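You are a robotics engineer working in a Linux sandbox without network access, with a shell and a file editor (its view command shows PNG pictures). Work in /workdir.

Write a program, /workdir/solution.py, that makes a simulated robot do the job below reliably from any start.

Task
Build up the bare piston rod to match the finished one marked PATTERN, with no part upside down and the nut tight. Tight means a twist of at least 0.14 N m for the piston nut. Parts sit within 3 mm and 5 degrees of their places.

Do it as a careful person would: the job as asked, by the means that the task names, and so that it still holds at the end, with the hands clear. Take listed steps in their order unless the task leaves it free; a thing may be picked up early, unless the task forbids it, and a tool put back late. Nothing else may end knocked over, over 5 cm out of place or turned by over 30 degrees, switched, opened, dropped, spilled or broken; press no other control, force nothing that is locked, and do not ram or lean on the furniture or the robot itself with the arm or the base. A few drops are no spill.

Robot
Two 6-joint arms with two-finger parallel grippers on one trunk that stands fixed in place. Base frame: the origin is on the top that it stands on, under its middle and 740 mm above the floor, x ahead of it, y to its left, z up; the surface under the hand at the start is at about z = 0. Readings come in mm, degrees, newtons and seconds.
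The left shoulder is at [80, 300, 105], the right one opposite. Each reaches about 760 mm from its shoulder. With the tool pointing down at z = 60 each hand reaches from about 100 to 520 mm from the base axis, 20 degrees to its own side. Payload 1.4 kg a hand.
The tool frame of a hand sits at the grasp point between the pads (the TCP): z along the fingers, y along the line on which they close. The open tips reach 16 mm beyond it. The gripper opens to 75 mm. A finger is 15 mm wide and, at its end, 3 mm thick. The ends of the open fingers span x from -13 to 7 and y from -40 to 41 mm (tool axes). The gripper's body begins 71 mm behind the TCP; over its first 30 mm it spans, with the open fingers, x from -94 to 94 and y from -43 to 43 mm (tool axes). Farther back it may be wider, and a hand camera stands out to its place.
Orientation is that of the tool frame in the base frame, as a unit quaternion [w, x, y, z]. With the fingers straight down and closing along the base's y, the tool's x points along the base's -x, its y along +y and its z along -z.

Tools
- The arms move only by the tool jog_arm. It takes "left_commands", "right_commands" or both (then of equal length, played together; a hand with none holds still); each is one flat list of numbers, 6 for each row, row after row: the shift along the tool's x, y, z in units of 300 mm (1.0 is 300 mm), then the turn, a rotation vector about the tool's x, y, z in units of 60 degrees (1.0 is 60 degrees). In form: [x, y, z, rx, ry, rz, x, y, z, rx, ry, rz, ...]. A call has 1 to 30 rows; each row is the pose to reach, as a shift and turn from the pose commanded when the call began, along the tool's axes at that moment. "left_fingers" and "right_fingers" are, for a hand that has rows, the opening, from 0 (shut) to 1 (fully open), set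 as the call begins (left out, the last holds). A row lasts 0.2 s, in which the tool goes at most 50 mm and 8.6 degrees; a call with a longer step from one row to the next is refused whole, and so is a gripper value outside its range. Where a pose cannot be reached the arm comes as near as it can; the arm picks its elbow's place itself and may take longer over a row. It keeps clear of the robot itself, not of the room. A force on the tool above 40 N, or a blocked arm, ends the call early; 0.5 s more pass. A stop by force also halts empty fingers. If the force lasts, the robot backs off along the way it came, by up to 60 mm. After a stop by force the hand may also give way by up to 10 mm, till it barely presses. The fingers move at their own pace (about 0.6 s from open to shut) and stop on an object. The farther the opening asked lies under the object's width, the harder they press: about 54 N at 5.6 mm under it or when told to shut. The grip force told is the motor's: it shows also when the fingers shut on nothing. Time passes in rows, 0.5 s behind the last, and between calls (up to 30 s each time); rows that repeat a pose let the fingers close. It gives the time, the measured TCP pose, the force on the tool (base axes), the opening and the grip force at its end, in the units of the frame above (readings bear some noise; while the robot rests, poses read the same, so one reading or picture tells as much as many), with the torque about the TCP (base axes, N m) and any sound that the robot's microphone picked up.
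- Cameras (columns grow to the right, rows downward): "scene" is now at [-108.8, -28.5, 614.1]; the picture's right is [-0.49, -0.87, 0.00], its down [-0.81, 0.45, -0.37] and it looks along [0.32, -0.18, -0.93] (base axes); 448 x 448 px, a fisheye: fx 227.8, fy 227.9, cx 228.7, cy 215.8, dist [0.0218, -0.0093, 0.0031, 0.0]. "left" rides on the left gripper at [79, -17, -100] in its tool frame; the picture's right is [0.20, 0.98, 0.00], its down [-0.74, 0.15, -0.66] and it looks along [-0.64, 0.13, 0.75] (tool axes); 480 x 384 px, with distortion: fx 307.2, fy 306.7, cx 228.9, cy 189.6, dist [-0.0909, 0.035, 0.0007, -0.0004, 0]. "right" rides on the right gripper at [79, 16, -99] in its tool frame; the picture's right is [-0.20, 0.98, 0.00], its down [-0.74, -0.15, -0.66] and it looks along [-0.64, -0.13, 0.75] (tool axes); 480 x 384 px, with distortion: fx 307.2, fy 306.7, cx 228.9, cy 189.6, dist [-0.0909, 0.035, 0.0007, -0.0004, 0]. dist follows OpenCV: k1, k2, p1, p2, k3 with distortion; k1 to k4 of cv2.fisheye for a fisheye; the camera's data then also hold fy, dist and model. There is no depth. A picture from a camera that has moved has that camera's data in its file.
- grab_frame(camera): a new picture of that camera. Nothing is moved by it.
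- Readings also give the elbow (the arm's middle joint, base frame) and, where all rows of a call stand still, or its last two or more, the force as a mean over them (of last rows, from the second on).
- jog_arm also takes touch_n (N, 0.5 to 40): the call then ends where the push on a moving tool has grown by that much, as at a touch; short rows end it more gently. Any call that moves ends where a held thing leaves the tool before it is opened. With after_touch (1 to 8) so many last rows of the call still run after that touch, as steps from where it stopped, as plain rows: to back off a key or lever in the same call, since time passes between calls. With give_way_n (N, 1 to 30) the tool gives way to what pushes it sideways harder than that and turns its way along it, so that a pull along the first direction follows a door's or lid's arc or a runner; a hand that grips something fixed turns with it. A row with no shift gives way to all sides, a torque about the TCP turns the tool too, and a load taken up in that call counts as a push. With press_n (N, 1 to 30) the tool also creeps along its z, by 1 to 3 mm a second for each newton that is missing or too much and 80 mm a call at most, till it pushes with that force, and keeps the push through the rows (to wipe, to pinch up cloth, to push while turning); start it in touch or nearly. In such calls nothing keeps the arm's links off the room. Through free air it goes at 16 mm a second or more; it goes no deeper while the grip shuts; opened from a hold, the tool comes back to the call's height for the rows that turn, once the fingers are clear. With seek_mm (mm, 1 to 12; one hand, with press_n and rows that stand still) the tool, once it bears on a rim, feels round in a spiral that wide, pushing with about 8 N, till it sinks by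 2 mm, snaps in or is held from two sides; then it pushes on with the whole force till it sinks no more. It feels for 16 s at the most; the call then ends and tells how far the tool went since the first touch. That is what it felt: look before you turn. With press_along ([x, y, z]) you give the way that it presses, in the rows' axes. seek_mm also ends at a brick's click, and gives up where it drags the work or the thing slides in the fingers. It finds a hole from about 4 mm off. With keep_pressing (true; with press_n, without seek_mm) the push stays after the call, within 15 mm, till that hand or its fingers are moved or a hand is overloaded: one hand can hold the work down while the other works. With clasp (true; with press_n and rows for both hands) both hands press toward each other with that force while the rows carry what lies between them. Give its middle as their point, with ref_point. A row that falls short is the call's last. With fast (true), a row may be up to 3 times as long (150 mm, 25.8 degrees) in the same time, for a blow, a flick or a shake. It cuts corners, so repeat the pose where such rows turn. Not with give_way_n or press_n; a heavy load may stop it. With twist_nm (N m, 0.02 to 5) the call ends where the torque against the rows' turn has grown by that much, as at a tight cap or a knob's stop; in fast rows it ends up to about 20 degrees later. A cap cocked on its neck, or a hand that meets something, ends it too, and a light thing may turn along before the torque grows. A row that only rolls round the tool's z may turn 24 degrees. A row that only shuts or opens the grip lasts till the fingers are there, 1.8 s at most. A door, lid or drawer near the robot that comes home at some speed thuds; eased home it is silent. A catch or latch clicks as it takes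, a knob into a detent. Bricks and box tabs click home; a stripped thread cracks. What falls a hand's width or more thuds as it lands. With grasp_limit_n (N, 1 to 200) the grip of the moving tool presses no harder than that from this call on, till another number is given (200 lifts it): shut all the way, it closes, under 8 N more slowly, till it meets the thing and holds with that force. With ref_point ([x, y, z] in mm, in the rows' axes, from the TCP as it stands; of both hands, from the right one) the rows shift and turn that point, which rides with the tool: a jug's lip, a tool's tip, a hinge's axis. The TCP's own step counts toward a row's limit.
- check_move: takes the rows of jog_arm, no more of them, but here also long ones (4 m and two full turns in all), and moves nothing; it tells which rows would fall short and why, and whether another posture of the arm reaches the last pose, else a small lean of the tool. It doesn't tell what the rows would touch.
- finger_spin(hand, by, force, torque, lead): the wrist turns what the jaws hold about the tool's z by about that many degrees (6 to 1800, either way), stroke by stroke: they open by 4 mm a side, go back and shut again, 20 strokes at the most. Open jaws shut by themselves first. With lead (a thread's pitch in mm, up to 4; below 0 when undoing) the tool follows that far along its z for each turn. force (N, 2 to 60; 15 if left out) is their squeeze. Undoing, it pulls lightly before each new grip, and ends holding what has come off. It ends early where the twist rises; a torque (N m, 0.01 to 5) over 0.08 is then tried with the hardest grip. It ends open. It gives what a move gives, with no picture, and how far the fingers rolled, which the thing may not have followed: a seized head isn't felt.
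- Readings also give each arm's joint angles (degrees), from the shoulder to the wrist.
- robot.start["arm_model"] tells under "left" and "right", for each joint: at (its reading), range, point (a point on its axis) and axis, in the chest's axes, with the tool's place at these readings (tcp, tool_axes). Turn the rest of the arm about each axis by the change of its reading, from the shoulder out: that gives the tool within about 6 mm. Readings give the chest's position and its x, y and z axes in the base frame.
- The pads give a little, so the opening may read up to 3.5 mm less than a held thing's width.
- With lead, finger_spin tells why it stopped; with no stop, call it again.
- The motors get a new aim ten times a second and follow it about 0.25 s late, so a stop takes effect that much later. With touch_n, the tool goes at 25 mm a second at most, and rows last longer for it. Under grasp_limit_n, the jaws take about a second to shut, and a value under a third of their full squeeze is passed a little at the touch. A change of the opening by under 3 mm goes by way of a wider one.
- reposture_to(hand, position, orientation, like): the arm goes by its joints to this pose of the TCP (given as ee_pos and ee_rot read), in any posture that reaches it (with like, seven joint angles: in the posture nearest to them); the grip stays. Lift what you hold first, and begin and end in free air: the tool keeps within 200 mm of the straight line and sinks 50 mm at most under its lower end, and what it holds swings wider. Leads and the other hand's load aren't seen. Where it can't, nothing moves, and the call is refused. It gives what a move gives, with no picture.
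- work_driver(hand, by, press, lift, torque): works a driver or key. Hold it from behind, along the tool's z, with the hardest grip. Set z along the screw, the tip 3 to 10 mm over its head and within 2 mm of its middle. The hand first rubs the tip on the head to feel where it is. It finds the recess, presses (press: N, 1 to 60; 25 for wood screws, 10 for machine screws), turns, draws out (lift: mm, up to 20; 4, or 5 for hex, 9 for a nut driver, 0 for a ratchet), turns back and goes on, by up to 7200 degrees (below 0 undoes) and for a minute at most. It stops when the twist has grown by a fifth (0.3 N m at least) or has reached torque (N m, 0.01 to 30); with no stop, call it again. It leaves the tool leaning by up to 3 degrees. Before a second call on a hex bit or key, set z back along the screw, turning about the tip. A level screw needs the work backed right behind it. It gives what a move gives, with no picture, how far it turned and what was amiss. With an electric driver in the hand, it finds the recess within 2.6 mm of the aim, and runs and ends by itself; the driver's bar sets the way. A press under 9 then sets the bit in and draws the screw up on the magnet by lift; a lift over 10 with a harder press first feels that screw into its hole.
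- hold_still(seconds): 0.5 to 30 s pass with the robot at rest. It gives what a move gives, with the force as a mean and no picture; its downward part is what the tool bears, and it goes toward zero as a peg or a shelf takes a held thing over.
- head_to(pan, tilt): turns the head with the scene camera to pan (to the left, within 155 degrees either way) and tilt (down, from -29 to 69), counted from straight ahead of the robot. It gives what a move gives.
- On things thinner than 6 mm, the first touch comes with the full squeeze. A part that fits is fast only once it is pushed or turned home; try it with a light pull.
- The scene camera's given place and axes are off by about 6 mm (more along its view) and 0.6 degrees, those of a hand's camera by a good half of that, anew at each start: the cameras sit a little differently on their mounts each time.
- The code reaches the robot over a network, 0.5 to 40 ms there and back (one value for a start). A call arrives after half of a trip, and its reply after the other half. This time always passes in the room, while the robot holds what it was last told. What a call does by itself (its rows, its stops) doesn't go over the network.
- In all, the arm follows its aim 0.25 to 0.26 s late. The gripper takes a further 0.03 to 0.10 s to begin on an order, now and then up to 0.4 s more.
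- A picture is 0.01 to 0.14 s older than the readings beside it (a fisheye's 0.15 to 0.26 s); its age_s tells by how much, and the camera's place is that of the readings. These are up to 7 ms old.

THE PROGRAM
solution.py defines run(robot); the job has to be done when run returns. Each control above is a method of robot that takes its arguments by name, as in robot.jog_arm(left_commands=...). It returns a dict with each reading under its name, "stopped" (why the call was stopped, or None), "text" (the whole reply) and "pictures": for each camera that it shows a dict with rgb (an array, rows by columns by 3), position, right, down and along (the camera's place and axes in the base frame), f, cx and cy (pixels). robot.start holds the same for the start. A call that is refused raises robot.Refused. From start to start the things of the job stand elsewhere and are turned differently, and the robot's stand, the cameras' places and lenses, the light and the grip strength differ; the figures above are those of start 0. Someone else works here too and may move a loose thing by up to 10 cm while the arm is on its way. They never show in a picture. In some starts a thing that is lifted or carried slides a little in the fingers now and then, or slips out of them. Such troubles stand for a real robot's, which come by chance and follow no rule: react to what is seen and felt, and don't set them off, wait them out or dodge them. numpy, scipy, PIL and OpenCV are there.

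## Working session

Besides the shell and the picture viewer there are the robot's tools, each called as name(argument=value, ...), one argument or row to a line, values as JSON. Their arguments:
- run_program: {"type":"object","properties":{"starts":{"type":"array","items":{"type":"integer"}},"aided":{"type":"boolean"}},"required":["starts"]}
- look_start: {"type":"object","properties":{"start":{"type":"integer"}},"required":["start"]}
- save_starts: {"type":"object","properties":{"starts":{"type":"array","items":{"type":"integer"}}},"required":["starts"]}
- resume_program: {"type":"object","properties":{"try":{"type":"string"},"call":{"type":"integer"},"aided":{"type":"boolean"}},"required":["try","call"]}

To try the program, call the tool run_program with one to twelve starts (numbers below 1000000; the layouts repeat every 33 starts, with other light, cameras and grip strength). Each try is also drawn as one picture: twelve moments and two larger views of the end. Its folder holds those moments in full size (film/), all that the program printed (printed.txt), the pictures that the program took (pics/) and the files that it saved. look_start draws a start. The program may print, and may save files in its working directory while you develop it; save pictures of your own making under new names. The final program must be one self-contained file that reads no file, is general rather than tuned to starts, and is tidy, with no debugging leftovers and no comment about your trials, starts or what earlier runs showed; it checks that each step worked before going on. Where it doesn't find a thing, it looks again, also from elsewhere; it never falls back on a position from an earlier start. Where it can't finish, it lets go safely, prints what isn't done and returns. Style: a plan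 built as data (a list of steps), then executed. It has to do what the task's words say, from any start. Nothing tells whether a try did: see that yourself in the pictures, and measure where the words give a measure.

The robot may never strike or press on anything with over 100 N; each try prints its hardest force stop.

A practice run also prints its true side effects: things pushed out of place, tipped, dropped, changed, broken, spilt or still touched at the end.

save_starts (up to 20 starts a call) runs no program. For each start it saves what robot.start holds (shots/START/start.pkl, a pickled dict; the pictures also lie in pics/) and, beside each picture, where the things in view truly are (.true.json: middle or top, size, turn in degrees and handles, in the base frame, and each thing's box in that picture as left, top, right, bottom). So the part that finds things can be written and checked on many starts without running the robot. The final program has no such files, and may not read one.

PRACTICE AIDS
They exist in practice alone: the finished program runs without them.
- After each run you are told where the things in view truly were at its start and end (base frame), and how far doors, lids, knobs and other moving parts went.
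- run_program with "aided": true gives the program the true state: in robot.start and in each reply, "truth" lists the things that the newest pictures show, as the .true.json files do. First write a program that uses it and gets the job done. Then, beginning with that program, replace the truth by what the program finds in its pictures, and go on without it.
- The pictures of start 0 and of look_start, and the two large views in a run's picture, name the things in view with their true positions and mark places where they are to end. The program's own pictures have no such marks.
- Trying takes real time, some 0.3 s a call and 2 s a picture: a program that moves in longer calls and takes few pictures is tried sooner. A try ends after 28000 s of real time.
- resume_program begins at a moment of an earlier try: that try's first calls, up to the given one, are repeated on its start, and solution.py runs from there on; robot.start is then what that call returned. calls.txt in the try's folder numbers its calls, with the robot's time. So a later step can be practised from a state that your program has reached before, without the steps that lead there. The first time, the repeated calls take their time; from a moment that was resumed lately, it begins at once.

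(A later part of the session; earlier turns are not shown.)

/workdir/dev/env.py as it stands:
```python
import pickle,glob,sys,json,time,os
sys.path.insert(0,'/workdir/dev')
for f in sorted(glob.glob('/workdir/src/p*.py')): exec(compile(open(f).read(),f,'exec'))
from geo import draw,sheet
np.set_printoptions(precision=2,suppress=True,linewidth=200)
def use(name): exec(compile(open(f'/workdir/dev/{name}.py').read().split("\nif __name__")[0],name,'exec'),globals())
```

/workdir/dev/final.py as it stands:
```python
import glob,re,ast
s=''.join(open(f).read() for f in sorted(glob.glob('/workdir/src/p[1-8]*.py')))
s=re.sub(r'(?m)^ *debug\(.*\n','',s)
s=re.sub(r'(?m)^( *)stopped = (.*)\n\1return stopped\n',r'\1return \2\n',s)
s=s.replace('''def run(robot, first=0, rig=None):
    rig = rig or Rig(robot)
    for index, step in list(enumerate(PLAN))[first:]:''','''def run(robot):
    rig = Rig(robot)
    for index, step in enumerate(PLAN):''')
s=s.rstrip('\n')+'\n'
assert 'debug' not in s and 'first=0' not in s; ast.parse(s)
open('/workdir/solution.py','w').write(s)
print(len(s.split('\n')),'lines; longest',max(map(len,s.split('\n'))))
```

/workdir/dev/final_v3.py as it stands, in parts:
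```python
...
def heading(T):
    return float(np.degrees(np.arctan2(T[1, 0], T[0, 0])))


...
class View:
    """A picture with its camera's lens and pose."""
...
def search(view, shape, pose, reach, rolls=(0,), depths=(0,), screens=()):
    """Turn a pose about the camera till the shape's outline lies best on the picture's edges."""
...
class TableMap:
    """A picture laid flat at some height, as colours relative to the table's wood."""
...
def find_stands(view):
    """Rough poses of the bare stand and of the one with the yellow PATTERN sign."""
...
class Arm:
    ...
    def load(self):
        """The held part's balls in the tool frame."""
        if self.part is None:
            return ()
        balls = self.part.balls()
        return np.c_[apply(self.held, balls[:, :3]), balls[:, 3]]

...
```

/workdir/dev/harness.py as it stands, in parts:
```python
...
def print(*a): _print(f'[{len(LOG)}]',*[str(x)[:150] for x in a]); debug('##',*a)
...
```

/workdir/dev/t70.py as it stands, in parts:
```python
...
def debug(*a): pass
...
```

```bash
cd /workdir && cat > dev/t75.py <<'EOF'
import sys; sys.path.insert(0,'/workdir')
import cv2,glob,numpy as np,json,re
exec(open('/workdir/dev/final_v3.py').read())
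np.set_printoptions(precision=1,suppress=True,linewidth=200)
def V(f):
    j=json.load(open(f[:-4]+'.json')); j['rgb']=cv2.imread(f)[...,::-1]; return View(j)
seen={}
for f in sorted(glob.glob('runs/*_start*/pics/002_scene.png')):
    s=int(re.search(r'start(\d+)',f).group(1)); seen.setdefault(s%33,[]).append((s,f))
for lay in sorted(seen):
    out=[]
    for s,f in seen[lay][-2:]:
        v=V(f)
        try: st,pa=find_stands(v)
        except Trouble: continue
        m=TableMap(v,0,(400,-300),(950,300),2.0)
        g=np.median(m.grey,1); x=400+2*np.argmax(g>0.75)
        out.append(f'start {s}: stand {st[0,3]:.0f},{st[1,3]:.0f} pattern {pa[0,3]:.0f},{pa[1,3]:.0f} yaw {heading(pa):.0f} rail {x} off {x-pa[0,3]:.0f}')
    print(lay,' | '.join(out))
EOF
python dev/t75.py
```

```text
0 start 0: stand 225,-24 pattern 459,138 yaw 6 rail 654 off 195 | start 33: stand 240,-21 pattern 486,141 yaw 6 rail 688 off 202
1 start 34: stand 330,30 pattern 570,189 yaw 0 rail 772 off 202 | start 34: stand 330,30 pattern 570,189 yaw 0 rail 772 off 202
2 start 35: stand 378,-33 pattern 618,126 yaw 0 rail 822 off 204 | start 35: stand 378,-33 pattern 615,126 yaw 0 rail 822 off 207
3 start 36: stand 333,30 pattern 573,192 yaw 0 rail 776 off 203 | start 36: stand 333,30 pattern 573,192 yaw 0 rail 776 off 203
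4 start 37: stand 318,-21 pattern 552,138 yaw 0 rail 746 off 194 | start 37: stand 318,-21 pattern 549,138 yaw 0 rail 746 off 197
5 start 38: stand 243,-63 pattern 483,99 yaw 0 rail 684 off 201 | start 38: stand 243,-63 pattern 483,99 yaw 0 rail 684 off 201
6 start 39: stand 297,36 pattern 354,321 yaw 42 rail 932 off 578 | start 39: stand 297,36 pattern 354,321 yaw 42 rail 936 off 582
7 start 139: stand 369,81 pattern 600,237 yaw 6 rail 794 off 194 | start 139: stand 369,81 pattern 600,237 yaw 6 rail 794 off 194
8 start 41: stand 372,-12 pattern 612,150 yaw 6 rail 806 off 194 | start 41: stand 372,-12 pattern 609,147 yaw 0 rail 806 off 197
9 start 108: stand 327,18 pattern 561,180 yaw 6 rail 760 off 199 | start 42: stand 345,18 pattern 588,177 yaw 6 rail 792 off 204
10 start 43: stand 273,21 pattern 504,180 yaw 6 rail 702 off 198 | start 43: stand 273,21 pattern 504,180 yaw 6 rail 702 off 198
11 start 110: stand 330,-72 pattern 564,87 yaw 0 rail 766 off 202 | start 44: stand 321,-72 pattern 558,87 yaw 0 rail 756 off 198
12 start 45: stand 375,84 pattern 606,246 yaw 6 rail 814 off 208 | start 45: stand 375,84 pattern 606,246 yaw 6 rail 814 off 208
13 start 46: stand 345,-78 pattern 582,87 yaw 0 rail 792 off 210 | start 46: stand 345,-75 pattern 585,87 yaw 0 rail 794 off 209
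14 start 113: stand 279,-12 pattern 516,150 yaw 0 rail 716 off 200 | start 47: stand 285,-15 pattern 531,150 yaw 0 rail 734 off 203
15 start 48: stand 339,-129 pattern 579,33 yaw 0 rail 786 off 207 | start 48: stand 339,-129 pattern 579,33 yaw 0 rail 784 off 205
16 start 49: stand 225,-81 pattern 465,75 yaw -6 rail 662 off 197 | start 49: stand 225,-81 pattern 465,81 yaw 6 rail 662 off 197
17 start 50: stand 330,36 pattern 570,189 yaw -6 rail 764 off 194 | start 116: stand 327,30 pattern 558,192 yaw 6 rail 752 off 194
18 start 51: stand 282,-174 pattern 522,-6 yaw 6 rail 728 off 206 | start 150: stand 279,-168 pattern 516,-6 yaw 0 rail 712 off 196
19 start 52: stand 267,-171 pattern 507,-9 yaw 0 rail 704 off 197 | start 151: stand 288,-180 pattern 522,-24 yaw 0 rail 722 off 200
20 start 86: stand 234,-15 pattern 474,141 yaw -6 rail 672 off 198 | start 119: stand 243,-18 pattern 483,147 yaw 6 rail 684 off 201
21 start 54: stand 273,-117 pattern 504,45 yaw 6 rail 696 off 192 | start 153: stand 279,-111 pattern 522,54 yaw 6 rail 724 off 202
22 start 88: stand 333,27 pattern 570,189 yaw 6 rail 772 off 202 | start 121: stand 339,18 pattern 579,177 yaw 0 rail 784 off 205
23 start 56: stand 288,39 pattern 342,321 yaw 42 rail 886 off 544 | start 122: stand 285,42 pattern 339,327 yaw 48 rail 916 off 577
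24 start 57: stand 285,24 pattern 522,183 yaw 6 rail 720 off 198 | start 123: stand 288,33 pattern 528,192 yaw 0 rail 722 off 194
25 start 58: stand 282,-27 pattern 525,135 yaw 0 rail 728 off 203 | start 124: stand 285,-36 pattern 525,126 yaw 0 rail 730 off 205
26 start 59: stand 336,33 pattern 573,192 yaw 0 rail 778 off 205 | start 125: stand 336,24 pattern 576,183 yaw 6 rail 778 off 202
27 start 60: stand 339,-174 pattern 576,-9 yaw 0 rail 780 off 204 | start 126: stand 330,-165 pattern 561,-3 yaw 0 rail 762 off 201
28 start 61: stand 393,78 pattern 636,243 yaw 6 rail 848 off 212 | start 127: stand 390,99 pattern 633,264 yaw 6 rail 838 off 205
29 start 62: stand 324,33 pattern 558,195 yaw 6 rail 760 off 202 | start 128: stand 324,30 pattern 555,183 yaw 0 rail 746 off 191
30 start 63: stand 231,-33 pattern 468,126 yaw 6 rail 668 off 200 | start 129: stand 225,-21 pattern 465,138 yaw 0 rail 658 off 193
31 start 64: stand 234,-27 pattern 471,129 yaw 0 rail 670 off 199 | start 130: stand 234,-27 pattern 474,138 yaw 6 rail 676 off 202
32 start 131: stand 237,-180 pattern 480,-12 yaw 0 rail 688 off 208 | start 131: stand 237,-180 pattern 480,-12 yaw 0 rail 688 off 208
```

```bash
cd /workdir && cat > dev/t76.py <<'EOF'
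import glob,re,pickle,numpy as np
np.set_printoptions(precision=0,suppress=True,linewidth=200)
rows=[]
for d in sorted(glob.glob('runs/*_start*/debug.txt')):
    L=open(d).read().split('\n'); log=None
    for i,l in enumerate(L):
        m=re.match(r'\[(\d+)\] ## .*put the (.*) on the rod: the (left|right) arm was stopped.*left the tool',l)
        if not m: continue
        if log is None:
            try: log=pickle.load(open(d.replace('debug.txt','log.pkl'),'rb'))
            except Exception: break
        n=int(m[1]); r=log[n-1]['r']; p=np.array(r[m[3]+'_ee_pos'])
        q=None
        for k in L[i+1:]:
            mm=re.match(r'\[\d+\] pick '+m[2]+r' .*roll \S+ \[([^\]]*)\] \[([^\]]*)\]',k)
            if mm: q=np.array(mm[1].split(),float); ax=np.array(mm[2].split(),float); break
            if ' pick ' in k or 'not found' in k: break
        rows.append((d.split('/')[1],m[2],p,q,None if q is None else np.linalg.norm((q-p)[:2]),None if q is None else abs(ax[2])<.7))
        
print(len(rows),'drops in',len(set(r[0] for r in rows)),'runs')
ds=np.array([r[4] for r in rows if r[4] is not None]); print('percentiles 50,75,90,95,100',np.percentile(ds,[50,75,90,95,100]),len(ds))
for r in sorted(rows,key=lambda r:-(r[4] or 999))[:32]: print(r[0],r[1],r[2],r[3],None if r[4] is None else round(r[4]),r[5])
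EOF
python dev/t76.py
```

```text
65 drops in 32 runs
percentiles 50,75,90,95,100 [ 39. 125. 210. 285. 358.] 34
016_start39 gland [161. 148.  90.] None None None
016_start43 stop tube [ 250. -140.   99.] None None None
016_start43 nut [300. -78. 216.] None None None
016_start44 gland [324. -11. 234.] None None None
016_start44 gland [405.  63.  99.] None None None
017_start48 piston [ 412. -221.  111.] None None None
017_start64 gland [ 333. -152.  177.] None None None
018_start48 gland [258. -15. 167.] None None None
018_start48 nut [163. 220. 191.] None None None
018_start48 nut [179. 188.  76.] None None None
018_start57 piston [ 254. -191.  123.] None None None
018_start57 piston [ 157. -221.   80.] None None None
018_start57 piston [229.  63. 198.] None None None
018_start61 gland [395. 210.  76.] None None None
018_start61 cushion ring [370.  -7. 187.] None None None
018_start64 nut [239. -30. 258.] None None None
019_start49 cushion ring [205.  28. 228.] None None None
019_start49 cushion ring [254. -19. 191.] None None None
019_start49 cushion ring [187.  22.  93.] None None None
019_start88 gland [250. -11. 192.] None None None
019_start89 gland [145. 126. 103.] None None None
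019_start89 piston [396.  70.  84.] None None None
019_start91 gland [148.  62.  90.] None None None
019_start92 gland [280. -29. 154.] None None None
019_start92 stop tube [ 296. -144.  122.] None None None
019_start92 piston [340. 130. 266.] None None None
020_start88 piston [342. 190.  58.] None None None
020_start88 piston [344. 197.  66.] None None None
021_start48 nut [ 247. -247.   73.] None None None
021_start58 gland [356.  43. 183.] None None None
021_start58 piston [130. -29. 119.] None None None
024_start39 gland [309. 115. 245.] [145. 433.  18.] 358 False
```

```bash
cd /workdir && python dev/final.py && md5sum solution.py dev/final_v3.py
```

```text
1869 lines; longest 130
7cf4a84e4d6b8133db9e0518e7299f55  solution.py
7cf4a84e4d6b8133db9e0518e7299f55  dev/final_v3.py
```

run_program(
  starts=[132,133,134,135,136,137,138,140,141,142,143,155],
)

```text
start 132: the program ran to its end; ended at 407 s after 213 calls; force stops 0; side effects: none; picture: runs/033_start132/film.png
truly, at the start (base frame, mm): 
truly, at the end (base frame, mm): cylinder gland middle [230.0, -25.0, 70.0], turned -77.0 degrees; stop tube middle [230.0, -25.0, 103.0], turned -49.0 degrees; banded piston middle [0.0, -91.0, 13.0], turned -140.0 degrees; cushion ring middle [226.0, 89.0, 6.0], turned -115.0 degrees
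put the piston on the rod: something is in the way of taking the piston
put the piston on the rod: no hand gets at the piston
put the piston on the rod: the right hand fell short by 9 mm
put the piston on the rod: no hand gets at the piston
put the piston on the rod: something is in the way of taking the piston
put the piston on the rod: no hand gets at the piston
put the piston on the rod: no hand gets at the piston
put the piston on the rod: something is in the way of taking the piston
put the piston on the rod: no hand gets at the piston
put the piston on the rod: something is in the way of taking the piston
put the piston on the rod: no hand gets at the piston
put the piston on the rod: something is in the way of taking the piston
put the piston on the rod: no hand gets at the piston
put the piston on the rod: something is in the way of taking the piston
put the piston on the rod: no hand gets at the piston
Not done: put the piston on the rod; put the cushion ring on the rod; put the nut on the rod; screw the nut tight; compare the rod with the PATTERN

start 133: the program ran to its end; ended at 618 s after 357 calls; force stops 0; side effects: none; picture: runs/033_start133/film.png
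truly, at the start (base frame, mm): cylinder gland middle [379.0, 230.0, 18.0], turned -77.0 degrees; stop tube middle [380.0, -68.0, 15.0], turned 16.0 degrees; banded piston middle [155.0, -223.0, 13.0], turned -26.0 degrees; cushion ring middle [300.0, 234.0, 6.0], turned -172.0 degrees; piston nut middle [390.0, -137.0, 9.0], turned -91.0 degrees
truly, at the end (base frame, mm): cylinder gland middle [330.0, 25.0, 70.0], turned -27.0 degrees; stop tube middle [330.0, 25.0, 103.0], turned 6.0 degrees; banded piston middle [330.0, 25.0, 155.0], turned -11.0 degrees; cushion ring middle [330.0, 25.0, 174.0], turned -177.0 degrees; piston nut middle [330.0, 25.0, 189.0], turned 17.0 degrees
put the piston on the rod: the piston is not where it was
Done.

start 134: the program ran to its end; ended at 597 s after 351 calls; force stops 0; side effects: none; picture: runs/033_start134/film.png
truly, at the start (base frame, mm): cylinder gland middle [418.0, 134.0, 18.0], turned -62.0 degrees; stop tube middle [355.0, -196.0, 15.0], turned 129.0 degrees; banded piston middle [446.0, -176.0, 13.0], turned 139.0 degrees; cushion ring middle [302.0, 240.0, 6.0], turned -171.0 degrees; piston nut middle [416.0, -275.0, 9.0], turned -5.0 degrees
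truly, at the end (base frame, mm): cylinder gland middle [380.0, -25.0, 70.0], turned -112.0 degrees; stop tube middle [380.0, -25.0, 103.0], turned 140.0 degrees; banded piston middle [380.0, -25.0, 155.0], turned 154.0 degrees; cushion ring middle [380.0, -25.0, 174.0], turned 151.0 degrees; piston nut middle [380.0, -25.0, 189.0], turned -18.0 degrees
Done.

start 135: the program ran to its end; ended at 816 s after 532 calls; force stops 0; side effects: none; picture: runs/033_start135/film.png
truly, at the start (base frame, mm): cylinder gland middle [297.0, 217.0, 18.0], turned -96.0 degrees; stop tube middle [189.0, -33.0, 15.0], turned 75.0 degrees; banded piston middle [323.0, -228.0, 13.0], turned -153.0 degrees; cushion ring middle [419.0, 327.0, 6.0], turned 142.0 degrees; piston nut middle [236.0, -302.0, 9.0], turned 3.0 degrees
truly, at the end (base frame, mm): cylinder gland middle [330.0, 25.0, 70.0], turned 0.0 degrees; stop tube middle [330.0, 25.0, 103.0], turned -57.0 degrees; banded piston middle [330.0, 25.0, 155.0], turned 23.0 degrees; cushion ring middle [330.0, 25.0, 174.0], turned 20.0 degrees; piston nut middle [330.0, 25.0, 189.0], turned 60.0 degrees
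put the gland on the rod: the right arm was stopped on its way: stopped in row 9 (right hand): the held thing left the tool; the commanded pose is now the measured one
put the gland on the rod: the left arm was stopped: stopped in row 10 (left hand): the held thing left the tool; the commanded pose is now the measured one
put the piston on the rod: the right arm was stopped: stopped in row 11 (right hand): the held thing left the tool; the commanded pose is now the measured one
put the piston on the rod: the right arm was stopped on its way: stopped in row 30 (right hand): the held thing left the tool; the commanded pose is now the measured one
put the cushion ring on the rod: the left arm was stopped on its way: stopped in row 15 (left hand): the held thing left the tool; the commanded pose is now the measured one
Done.

start 136: the program ran to its end; ended at 697 s after 393 calls; force stops 0; side effects: none; picture: runs/033_start136/film.png
truly, at the start (base frame, mm): cylinder gland middle [340.0, 164.0, 18.0], turned -103.0 degrees; stop tube middle [455.0, -185.0, 15.0], turned 98.0 degrees; banded piston middle [271.0, -329.0, 13.0], turned -6.0 degrees; cushion ring middle [367.0, 93.0, 6.0], turned 1.0 degrees
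truly, at the end (base frame, mm): cylinder gland middle [330.0, -25.0, 70.0], turned 178.0 degrees; stop tube middle [330.0, -25.0, 103.0], turned 120.0 degrees; banded piston middle [330.0, -25.0, 155.0], turned 57.0 degrees; piston nut middle [330.0, -25.0, 189.0], turned -76.0 degrees
put the gland on the rod: the right arm was stopped on its way: stopped in row 23 (right hand): the held thing left the tool; the commanded pose is now the measured one
Done.

start 137: the program ran to its end; ended at 665 s after 428 calls; force stops 0; side effects: none; picture: runs/033_start137/film.png
truly, at the start (base frame, mm): cylinder gland middle [225.0, 100.0, 18.0], turned -90.0 degrees; stop tube middle [202.0, -211.0, 15.0], turned -54.0 degrees; cushion ring middle [313.0, 144.0, 6.0], turned -42.0 degrees
truly, at the end (base frame, mm): cylinder gland middle [230.0, -75.0, 70.0], turned -61.0 degrees; stop tube middle [230.0, -75.0, 103.0], turned -143.0 degrees; banded piston middle [230.0, -75.0, 155.0], turned 84.0 degrees; cushion ring middle [230.0, -75.0, 174.0], turned 168.0 degrees; piston nut middle [230.0, -75.0, 189.0], turned -109.0 degrees
put the piston on the rod: the piston is not where it was
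Done.

start 138: the program ran to its end; ended at 616 s after 354 calls; force stops 0; side effects: none; picture: runs/033_start138/film.png
truly, at the start (base frame, mm): 
truly, at the end (base frame, mm): cylinder gland middle [286.0, 39.0, 70.0], turned -96.0 degrees; stop tube middle [286.0, 39.0, 103.0], turned -95.0 degrees; banded piston middle [287.0, 39.0, 155.0], turned -165.0 degrees; cushion ring middle [286.0, 39.0, 174.0], turned -13.0 degrees; piston nut middle [286.0, 39.0, 189.0], turned -56.0 degrees
Done.

start 140: the program ran to its end; ended at 980 s after 593 calls; force stops 0; side effects: none; picture: runs/033_start140/film.png
truly, at the start (base frame, mm): cylinder gland middle [233.0, 138.0, 18.0], turned -86.0 degrees; stop tube middle [432.0, -199.0, 15.0], turned 73.0 degrees; banded piston middle [462.0, -81.0, 13.0], turned -6.0 degrees; cushion ring middle [369.0, -138.0, 6.0], turned 98.0 degrees
truly, at the end (base frame, mm): cylinder gland middle [380.0, -25.0, 70.0], turned 37.0 degrees; stop tube middle [380.0, -25.0, 103.0], turned 81.0 degrees; banded piston middle [380.0, -25.0, 155.0], turned -10.0 degrees; cushion ring middle [380.0, -25.0, 174.0], turned 99.0 degrees; piston nut middle [380.0, -25.0, 189.0], turned -16.0 degrees
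put the gland on the rod: the gland has left the fingers
put the gland on the rod: the right arm was stopped on its way: stopped in row 17 (right hand): the held thing left the tool; the commanded pose is now the measured one
put the gland on the rod: the left arm was stopped: stopped in row 15 (left hand): the held thing left the tool; the commanded pose is now the measured one
put the gland on the rod: the right arm was stopped on its way: stopped in row 12 (right hand): the held thing left the tool; the commanded pose is now the measured one
Done.

start 141: the program ran to its end; ended at 649 s after 366 calls; force stops 0; side effects: none; picture: runs/033_start141/film.png
truly, at the start (base frame, mm): cylinder gland middle [216.0, 184.0, 18.0], turned -75.0 degrees; stop tube middle [239.0, 49.0, 15.0], turned 76.0 degrees; banded piston middle [465.0, 107.0, 13.0], turned 121.0 degrees; cushion ring middle [370.0, 140.0, 6.0], turned 84.0 degrees; piston nut middle [264.0, -54.0, 9.0], turned 36.0 degrees
truly, at the end (base frame, mm): cylinder gland middle [330.0, 25.0, 70.0], turned 89.0 degrees; stop tube middle [330.0, 25.0, 103.0], turned 56.0 degrees; banded piston middle [330.0, 25.0, 155.0], turned 126.0 degrees; piston nut middle [330.0, 25.0, 189.0], turned -4.0 degrees
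put the nut on the rod: the right arm was stopped on its way: stopped in row 24 (right hand): the held thing left the tool; the commanded pose is now the measured one
Done.

start 142: the program ran to its end; ended at 1689 s after 483 calls; force stops 0; side effects: none; picture: runs/033_start142/film.png
truly, at the start (base frame, mm): cylinder gland middle [208.0, 236.0, 18.0], turned -91.0 degrees; stop tube middle [305.0, -202.0, 15.0], turned 8.0 degrees; banded piston middle [260.0, 156.0, 13.0], turned 109.0 degrees; cushion ring middle [342.0, 151.0, 6.0], turned 99.0 degrees; piston nut middle [258.0, -85.0, 9.0], turned -16.0 degrees
truly, at the end (base frame, mm): cylinder gland middle [336.0, 0.0, 24.0], turned 107.0 degrees; stop tube middle [305.0, -202.0, 15.0], turned 8.0 degrees; banded piston middle [260.0, 156.0, 13.0], turned 109.0 degrees; cushion ring middle [342.0, 151.0, 6.0], turned 99.0 degrees; piston nut middle [258.0, -85.0, 9.0], turned -16.0 degrees
put the gland on the rod: the gland has left the fingers
put the gland on the rod: the left arm was stopped on its way: stopped in row 14 (left hand): the held thing left the tool; the commanded pose is now the measured one
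put the gland on the rod: the gland is not where it was
put the gland on the rod: the gland is not where it was
put the gland on the rod: not found: gland
put the gland on the rod: the gland is not where it was
put the gland on the rod: not found: gland
Not done: put the gland on the rod; put the stop tube on the rod; put the piston on the rod; put the cushion ring on the rod; put the nut on the rod; screw the nut tight; compare the rod with the PATTERN

start 143: the program ran to its end; ended at 594 s after 351 calls; force stops 0; side effects: none; picture: runs/033_start143/film.png
truly, at the start (base frame, mm): cylinder gland middle [410.0, 114.0, 18.0], turned -95.0 degrees; stop tube middle [224.0, -204.0, 15.0], turned -144.0 degrees; banded piston middle [149.0, -78.0, 13.0], turned -56.0 degrees; piston nut middle [436.0, -300.0, 9.0], turned 14.0 degrees
truly, at the end (base frame, mm): cylinder gland middle [330.0, -75.0, 70.0], turned -73.0 degrees; stop tube middle [330.0, -75.0, 103.0], turned -147.0 degrees; banded piston middle [330.0, -75.0, 155.0], turned -93.0 degrees; cushion ring middle [330.0, -75.0, 174.0], turned -19.0 degrees; piston nut middle [330.0, -75.0, 189.0], turned 153.0 degrees
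put the stop tube on the rod: the stop tube is not where it was
put the stop tube on the rod: the stop tube is not where it was
Done.

start 155: the program ran to its end; ended at 672 s after 438 calls; force stops 0; side effects: none; picture: runs/033_start155/film.png
truly, at the start (base frame, mm): cylinder gland middle [121.0, 166.0, 18.0], turned -18.0 degrees; stop tube middle [285.0, 139.0, 15.0], turned 26.0 degrees; banded piston middle [392.0, 68.0, 13.0], turned -23.0 degrees; cushion ring middle [197.0, -53.0, 6.0], turned -12.0 degrees; piston nut middle [418.0, -275.0, 9.0], turned -169.0 degrees
truly, at the end (base frame, mm): cylinder gland middle [286.0, 39.0, 70.0], turned -54.0 degrees; stop tube middle [287.0, 39.0, 103.0], turned 4.0 degrees; banded piston middle [286.0, 39.0, 155.0], turned 93.0 degrees; cushion ring middle [286.0, 39.0, 174.0], turned -45.0 degrees; piston nut middle [286.0, 39.0, 189.0], turned -8.0 degrees
Done.
```

View /workdir/runs/033_start132/film.png

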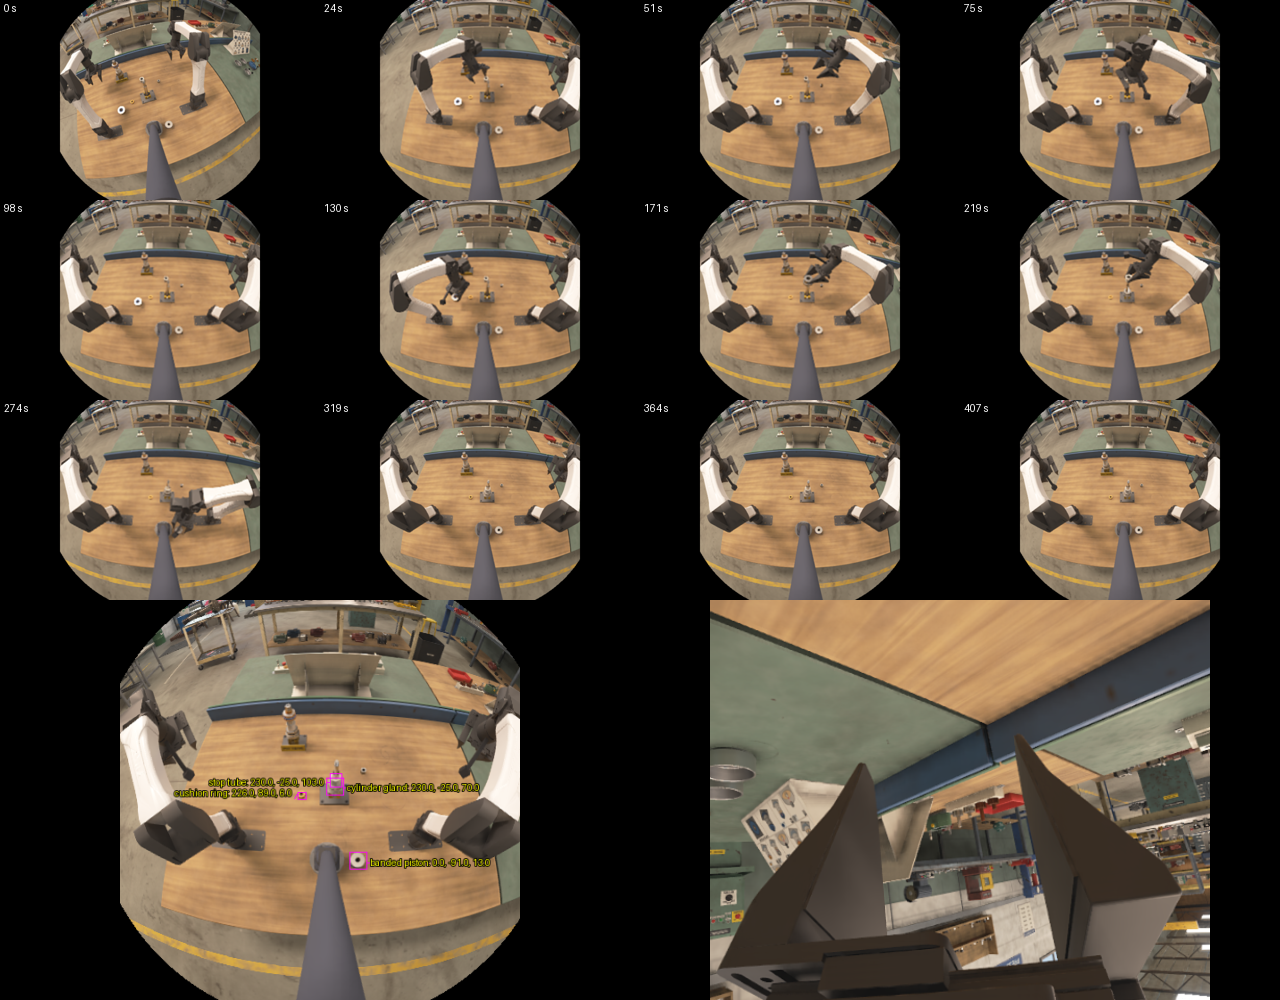

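View /workdir/runs/033_start142/film.png

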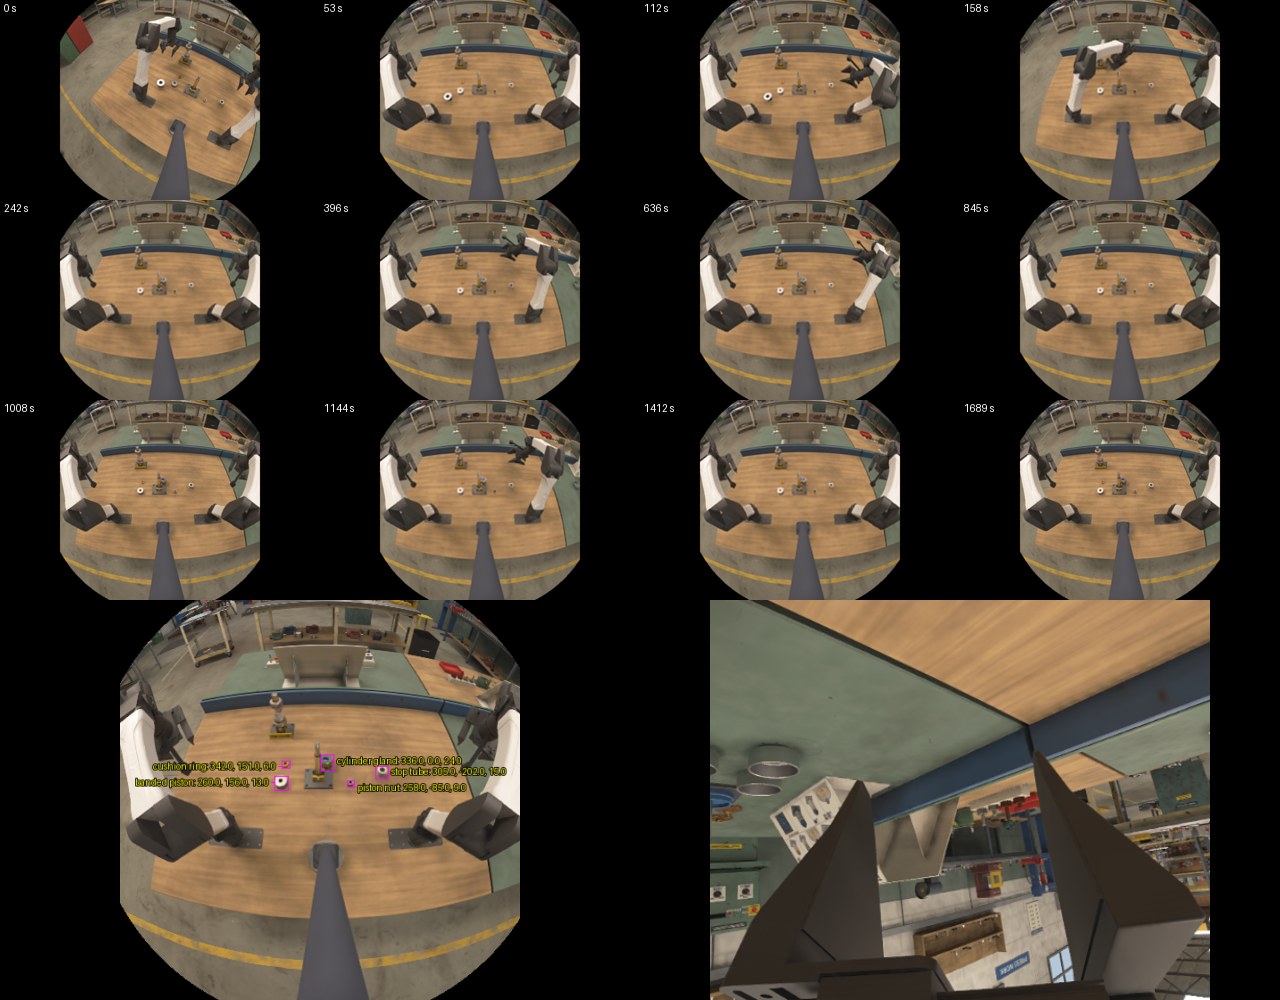

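```bash
cd /workdir; sed -n 125,213p runs/033_start132/calls.txt | tr '\n' ';'; echo; python - <<'EOF'
import glob,json
for f in sorted(glob.glob('runs/033_start132/pics/*.json'))[-44:]:
    j=json.load(open(f)); print(f[-16:],j['position'],j['along'])
EOF
for d in runs/*_start{0,33,66,99}; do [ -f $d/debug.txt ] && echo $d && grep -E "pick piston|##" $d/debug.txt | cut -c1-200; done
```

```text
125 233.1 s jog_arm;126 234.0 s jog_arm;127 237.5 s jog_arm;128 238.5 s jog_arm;129 242.7 s jog_arm;130 242.7 s grab_frame;131 244.1 s jog_arm;132 248.2 s jog_arm;133 248.2 s grab_frame;134 250.4 s hold_still;135 254.6 s jog_arm;136 256.8 s hold_still;137 260.3 s jog_arm;138 260.4 s grab_frame;139 261.7 s jog_arm;140 265.5 s jog_arm;141 265.5 s grab_frame;142 266.8 s jog_arm;143 269.5 s jog_arm;144 269.5 s grab_frame;145 270.5 s jog_arm;146 272.2 s jog_arm;147 272.9 s jog_arm;148 273.7 s jog_arm;149 274.4 s jog_arm;150 275.1 s jog_arm;151 277.1 s hold_still;152 279.3 s hold_still;153 285.0 s jog_arm;154 285.1 s grab_frame;155 286.6 s jog_arm;156 290.6 s jog_arm;157 290.6 s grab_frame;158 292.0 s jog_arm;159 295.5 s jog_arm;160 295.5 s grab_frame;161 297.7 s hold_still;162 301.8 s jog_arm;163 304.0 s hold_still;164 307.6 s jog_arm;165 307.6 s grab_frame;166 309.1 s jog_arm;167 312.9 s jog_arm;168 312.9 s grab_frame;169 315.6 s hold_still;170 319.2 s jog_arm;171 319.2 s grab_frame;172 323.7 s jog_arm;173 323.7 s grab_frame;174 325.1 s jog_arm;175 328.4 s jog_arm;176 328.4 s grab_frame;177 330.6 s hold_still;178 334.7 s jog_arm;179 336.9 s hold_still;180 340.5 s jog_arm;181 340.5 s grab_frame;182 341.9 s jog_arm;183 345.9 s jog_arm;184 345.9 s grab_frame;185 347.3 s jog_arm;186 351.3 s jog_arm;187 351.3 s grab_frame;188 353.5 s hold_still;189 357.6 s jog_arm;190 359.9 s hold_still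;191 363.5 s jog_arm;192 363.5 s grab_frame;193 365.1 s jog_arm;194 369.0 s jog_arm;195 369.0 s grab_frame;196 370.4 s jog_arm;197 372.9 s jog_arm;198 372.9 s grab_frame;199 375.1 s hold_still;200 379.2 s jog_arm;201 381.4 s hold_still;202 384.9 s jog_arm;203 384.9 s grab_frame;204 386.5 s jog_arm;205 390.4 s jog_arm;206 390.4 s grab_frame;207 391.7 s jog_arm;208 394.9 s jog_arm;209 394.9 s grab_frame;210 397.1 s hold_still;211 401.1 s jog_arm;212 403.3 s hold_still;213 406.8 s jog_arm;
s/053_right.json [52.5, -93.7, 241.8] [0.0162, -0.1422, -0.9897]
cs/057_left.json [201.3, 197.6, 265.3] [0.0702, 0.0372, -0.9968]
cs/059_left.json [236.9, 109.1, 270.2] [0.037, 0.0973, -0.9945]
cs/062_left.json [368.8, -61.6, 220.2] [0.081, 0.3897, -0.9174]
s/066_right.json [333.7, -178.7, 251.0] [-0.0317, -0.0971, -0.9948]
cs/070_left.json [94.9, 195.5, 204.8] [0.5997, -0.2061, -0.7732]
cs/073_left.json [101.2, 195.9, 162.3] [0.5999, -0.2095, -0.7722]
cs/075_left.json [100.8, 195.8, 135.4] [0.6004, -0.2101, -0.7717]
cs/079_left.json [102.0, 195.3, 202.3] [0.6057, -0.2079, -0.768]
cs/081_left.json [281.1, 60.1, 114.8] [0.6171, -0.7555, 0.22]
s/084_right.json [366.0, -230.8, 89.6] [0.0327, 0.9511, 0.3069]
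s/087_right.json [357.6, -199.2, 94.1] [0.0483, 0.9408, 0.3354]
s/094_right.json [349.8, -192.4, 89.5] [0.0617, 0.9547, 0.2912]
s/099_right.json [298.2, -53.7, 365.2] [-0.1544, 0.0852, -0.9843]
s/103_right.json [246.2, -28.3, 362.2] [-0.1337, 0.0497, -0.9898]
s/121_right.json [221.6, -195.8, 238.7] [0.147, 0.9257, -0.3485]
s/123_right.json [379.1, 5.3, 222.0] [-0.0371, -0.1539, -0.9874]
s/126_right.json [380.8, 4.4, 185.6] [-0.0485, -0.1505, -0.9874]
s/128_right.json [380.5, 4.7, 150.4] [-0.0476, -0.1455, -0.9882]
s/132_right.json [380.7, 4.5, 219.2] [-0.0489, -0.1466, -0.988]
s/134_right.json [254.1, -39.4, 360.5] [-0.056, -0.1456, -0.9878]
s/137_right.json [234.2, -4.2, 351.2] [-0.0539, -0.1318, -0.9898]
s/157_right.json [105.9, -140.5, 242.5] [0.7327, 0.5777, -0.3596]
s/161_right.json [-25.7, -63.6, 229.4] [0.1632, -0.1568, -0.974]
s/166_scene.json [-92.9, 0.1, 621.1] [0.4696, 0.0004, -0.8829]
s/169_right.json [14.7, -135.8, 259.5] [0.204, 0.0768, -0.976]
s/172_right.json [-53.1, -47.7, 219.3] [0.3529, -0.2672, -0.8967]
s/183_scene.json [-92.9, 0.1, 621.1] [0.4696, 0.0004, -0.8829]
s/186_right.json [77.6, -65.4, 252.8] [-0.1272, -0.3018, -0.9449]
s/189_right.json [-26.5, -62.2, 229.3] [0.1513, -0.1655, -0.9746]
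s/195_scene.json [-92.9, 0.1, 621.1] [0.4696, 0.0004, -0.8829]
s/198_right.json [15.1, -125.6, 272.1] [0.1986, 0.0241, -0.9798]
s/201_scene.json [-92.9, 0.1, 621.1] [0.4696, 0.0004, -0.8829]
s/203_right.json [57.5, -142.2, 240.7] [0.0254, 0.12, -0.9925]
s/206_right.json [-26.9, -62.4, 229.5] [0.1589, -0.1634, -0.9737]
s/212_scene.json [-92.9, 0.1, 621.1] [0.4696, 0.0004, -0.8829]
s/215_right.json [93.9, -74.8, 251.2] [-0.1818, -0.2853, -0.941]
s/218_right.json [-27.6, -62.2, 229.2] [0.1493, -0.1626, -0.9753]
s/224_scene.json [-92.9, 0.1, 621.1] [0.4696, 0.0004, -0.8829]
s/227_right.json [72.7, -122.5, 253.9] [-0.061, -0.0483, -0.997]
s/230_right.json [-27.7, -62.3, 229.9] [0.1503, -0.1593, -0.9757]
s/236_scene.json [-92.9, 0.1, 621.1] [0.4696, 0.0004, -0.8829]
s/239_right.json [73.8, -75.4, 238.7] [-0.0913, -0.2486, -0.9643]
s/242_right.json [-26.3, -63.6, 230.3] [0.1498, -0.1567, -0.9762]
runs/016_start33
[143] ## put the stop tube on the rod: the stop tube does not go down the rod
[170] pick piston right 14.85 [ -5.9 -84.9  12.5]
[285] ## screw the nut tight: the robot refused a move: row 1 steps farther than a row can; nothing moved
[491] ## Done.
[491] ## calls 491 real 2079
```

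```bash
cd /workdir && python - <<'EOF'
import glob,json,cv2,numpy as np
def lab(f):
    a=cv2.imread(f); a=cv2.resize(a,(480,384)); cv2.putText(a,f[-24:],(4,14),0,.5,(0,0,255)); return a
fs=[f'runs/033_start132/pics/{n}_right.png' for n in ('161','172','186')]
rows=[]
for f in sorted(glob.glob('runs/033_start142/pics/*_[lr]*.json')):
    j=json.load(open(f)); p=np.array(j['position']); d=np.array([336,0,24])-p
    c=d@np.array(j['along'])/np.linalg.norm(d)
    if c>.85 and np.linalg.norm(d)<330: rows.append(f); print(f[-16:],j['position'],round(np.linalg.norm(d)),round(c,2))
print(open('runs/033_start142/calls.txt').read().count('\n'))
import subprocess; print(subprocess.getoutput('grep hold_still runs/033_start142/calls.txt'))
cv2.imwrite('dev/m.png',np.hstack([lab(f) for f in fs]))
EOF
cat dev/t69.py; cat dev/fake.py
```

```text
cs/006_left.json [198.6, 155.7, 273.7] 325 0.97
cs/009_left.json [261.5, 51.4, 301.8] 292 0.93
cs/013_left.json [107.5, -25.0, 178.1] 277 0.94
cs/016_left.json [312.2, 68.0, 279.8] 266 0.96
cs/019_left.json [165.9, 213.9, 190.2] 320 0.93
cs/021_left.json [401.0, 190.1, 170.2] 248 0.88
cs/025_left.json [126.8, -81.3, 164.1] 265 0.93
s/029_right.json [173.1, -180.2, 221.9] 313 0.93
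s/032_right.json [108.4, 116.7, 191.6] 306 0.97
s/034_right.json [355.3, -7.3, 350.7] 327 0.98
s/041_right.json [86.7, -63.2, 167.8] 295 0.91
s/043_right.json [214.6, -111.2, 264.1] 291 0.9
s/046_right.json [263.1, -33.1, 328.5] 315 0.99
cs/088_left.json [495.9, 109.4, 263.9] 308 0.89
s/110_right.json [354.3, -39.4, 237.1] 217 0.95
s/113_right.json [322.6, 59.5, 229.3] 214 0.99
s/118_right.json [437.4, -11.4, 263.7] 261 0.96
s/121_right.json [325.7, 59.7, 231.2] 216 0.99
s/126_right.json [353.5, -82.5, 257.4] 248 0.95
s/128_right.json [263.5, -56.9, 250.3] 244 0.95
cs/133_left.json [266.4, 126.6, 268.1] 284 0.9
s/349_right.json [362.0, -42.3, 260.0] 241 0.96
s/351_right.json [329.6, 59.8, 227.4] 212 0.99
s/356_right.json [445.2, -46.4, 223.7] 232 0.96
s/362_right.json [286.9, -41.7, 247.5] 233 0.92
s/368_right.json [427.5, 62.2, 241.5] 244 0.89
483
65 143.5 s hold_still
83 173.5 s hold_still
92 199.3 s hold_still
99 220.2 s hold_still
297 1004.5 s hold_still
304 1020.8 s hold_still
482 1684.8 s hold_still
exec(open('/workdir/dev/fake.py').read())
def debug(*a): pass
from multiprocessing import Pool
def cases(k,n,where):
    rng=np.random.default_rng(k); rig=fake(k)
    starts=dict(rig.room.loose); rod=rig.room.stand[:3,3]
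    for i,part in enumerate(PARTS):
        rig.room.seated=list(PARTS[:i]); rig.room.loose={p:T for p,T in starts.items() if p in PARTS[i+1:]}
        got=0
        if where=='parts' and not rig.room.loose: continue
        while got<n:
            rig.room.loose.pop(part,None)
            c={'stand':rod,'post':np.r_[40,0,0],'base':np.r_[110,rng.choice([-250,250]),0],'parts':rod if not rig.room.loose else list(rig.room.loose.values())[rng.integers(len(rig.room.loose))][:3,3]*[1,1,0]}[where]
            p=c+rng.uniform(-110,110,3)*[1,1,0]
            if p[0]<20: continue
            lying=rng.random()<(.35 if where in('stand','parts') else .7); yaw=rng.uniform(0,360)
            T=shift(*p)@turn('z',yaw)@(part.on_side if lying else part.on_end[rng.integers(len(part.on_end))])
            b=part.balls(); fr=(rig.room.free_around(apply(T,b[:,:3]))-b[:,3]/1.2).min()
            if not 0<fr<12: continue
            got+=1; rig.room.loose[part]=T
            yield rig,part,T,lying,fr
def one(a):
    k,where=a; out=[]
    for rig,part,T,lying,fr in cases(k,4 if where=='stand' else 2,where):
        g=choose_grasp(rig,part)
        out.append((k,part.name,lying,T,round(fr),g.rating,g.style.pitch,g.style.tips,g.style.margin,g.style.by_faces,g.for_rod))
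    return out
if __name__=='__main__':
  for where in sys.argv[1:]:
    with Pool() as P: R=sum(P.map(one,[(k,where) for k in range(33)]),[])
    pickle.dump(R,open(f'/workdir/dev/t69{where}.pkl','wb')); print('==',where)
    for p in PARTS:
        for l in (True,False):
            r=[x for x in R if x[1]==p.name and x[2]==l]
            print(p.name,'lying' if l else 'on end',len(r),'no grasp',sum(x[5]<=0 for x in r),'cramped',sum(x[8]<1 and x[5]>0 for x in r),'high',sum(x[7]>2 and x[5]>0 for x in r), 'pitches',sorted({int(x[6]) for x in r if x[5]>0 and not x[10]}))
exec(open('/workdir/dev/env.py').read())
N={'stage chamber':None,'cylinder gland':GLAND,'stop tube':TUBE,'banded piston':PISTON,'cushion ring':RING,'piston nut':NUT}
STANDS=pickle.load(open('/workdir/dev/stands.pkl','rb'))
class FR: pass
def fake(k):
    r=FR(); r.start=pickle.load(open(f'/workdir/shots/{k}/start.pkl','rb')); rig=Rig(r); rig.room=Room(*STANDS[k])
    for f in glob.glob(f'/workdir/shots/{k}/pics/*.true.json'):
        for t in json.load(open(f)).get('things',[]):
            p=N[t['name']]; rig.room.loose[p]=shift(*t['centre'])@turn('z',t['yaw']+30)@turn('x',t['tilt'])
    return rig
```

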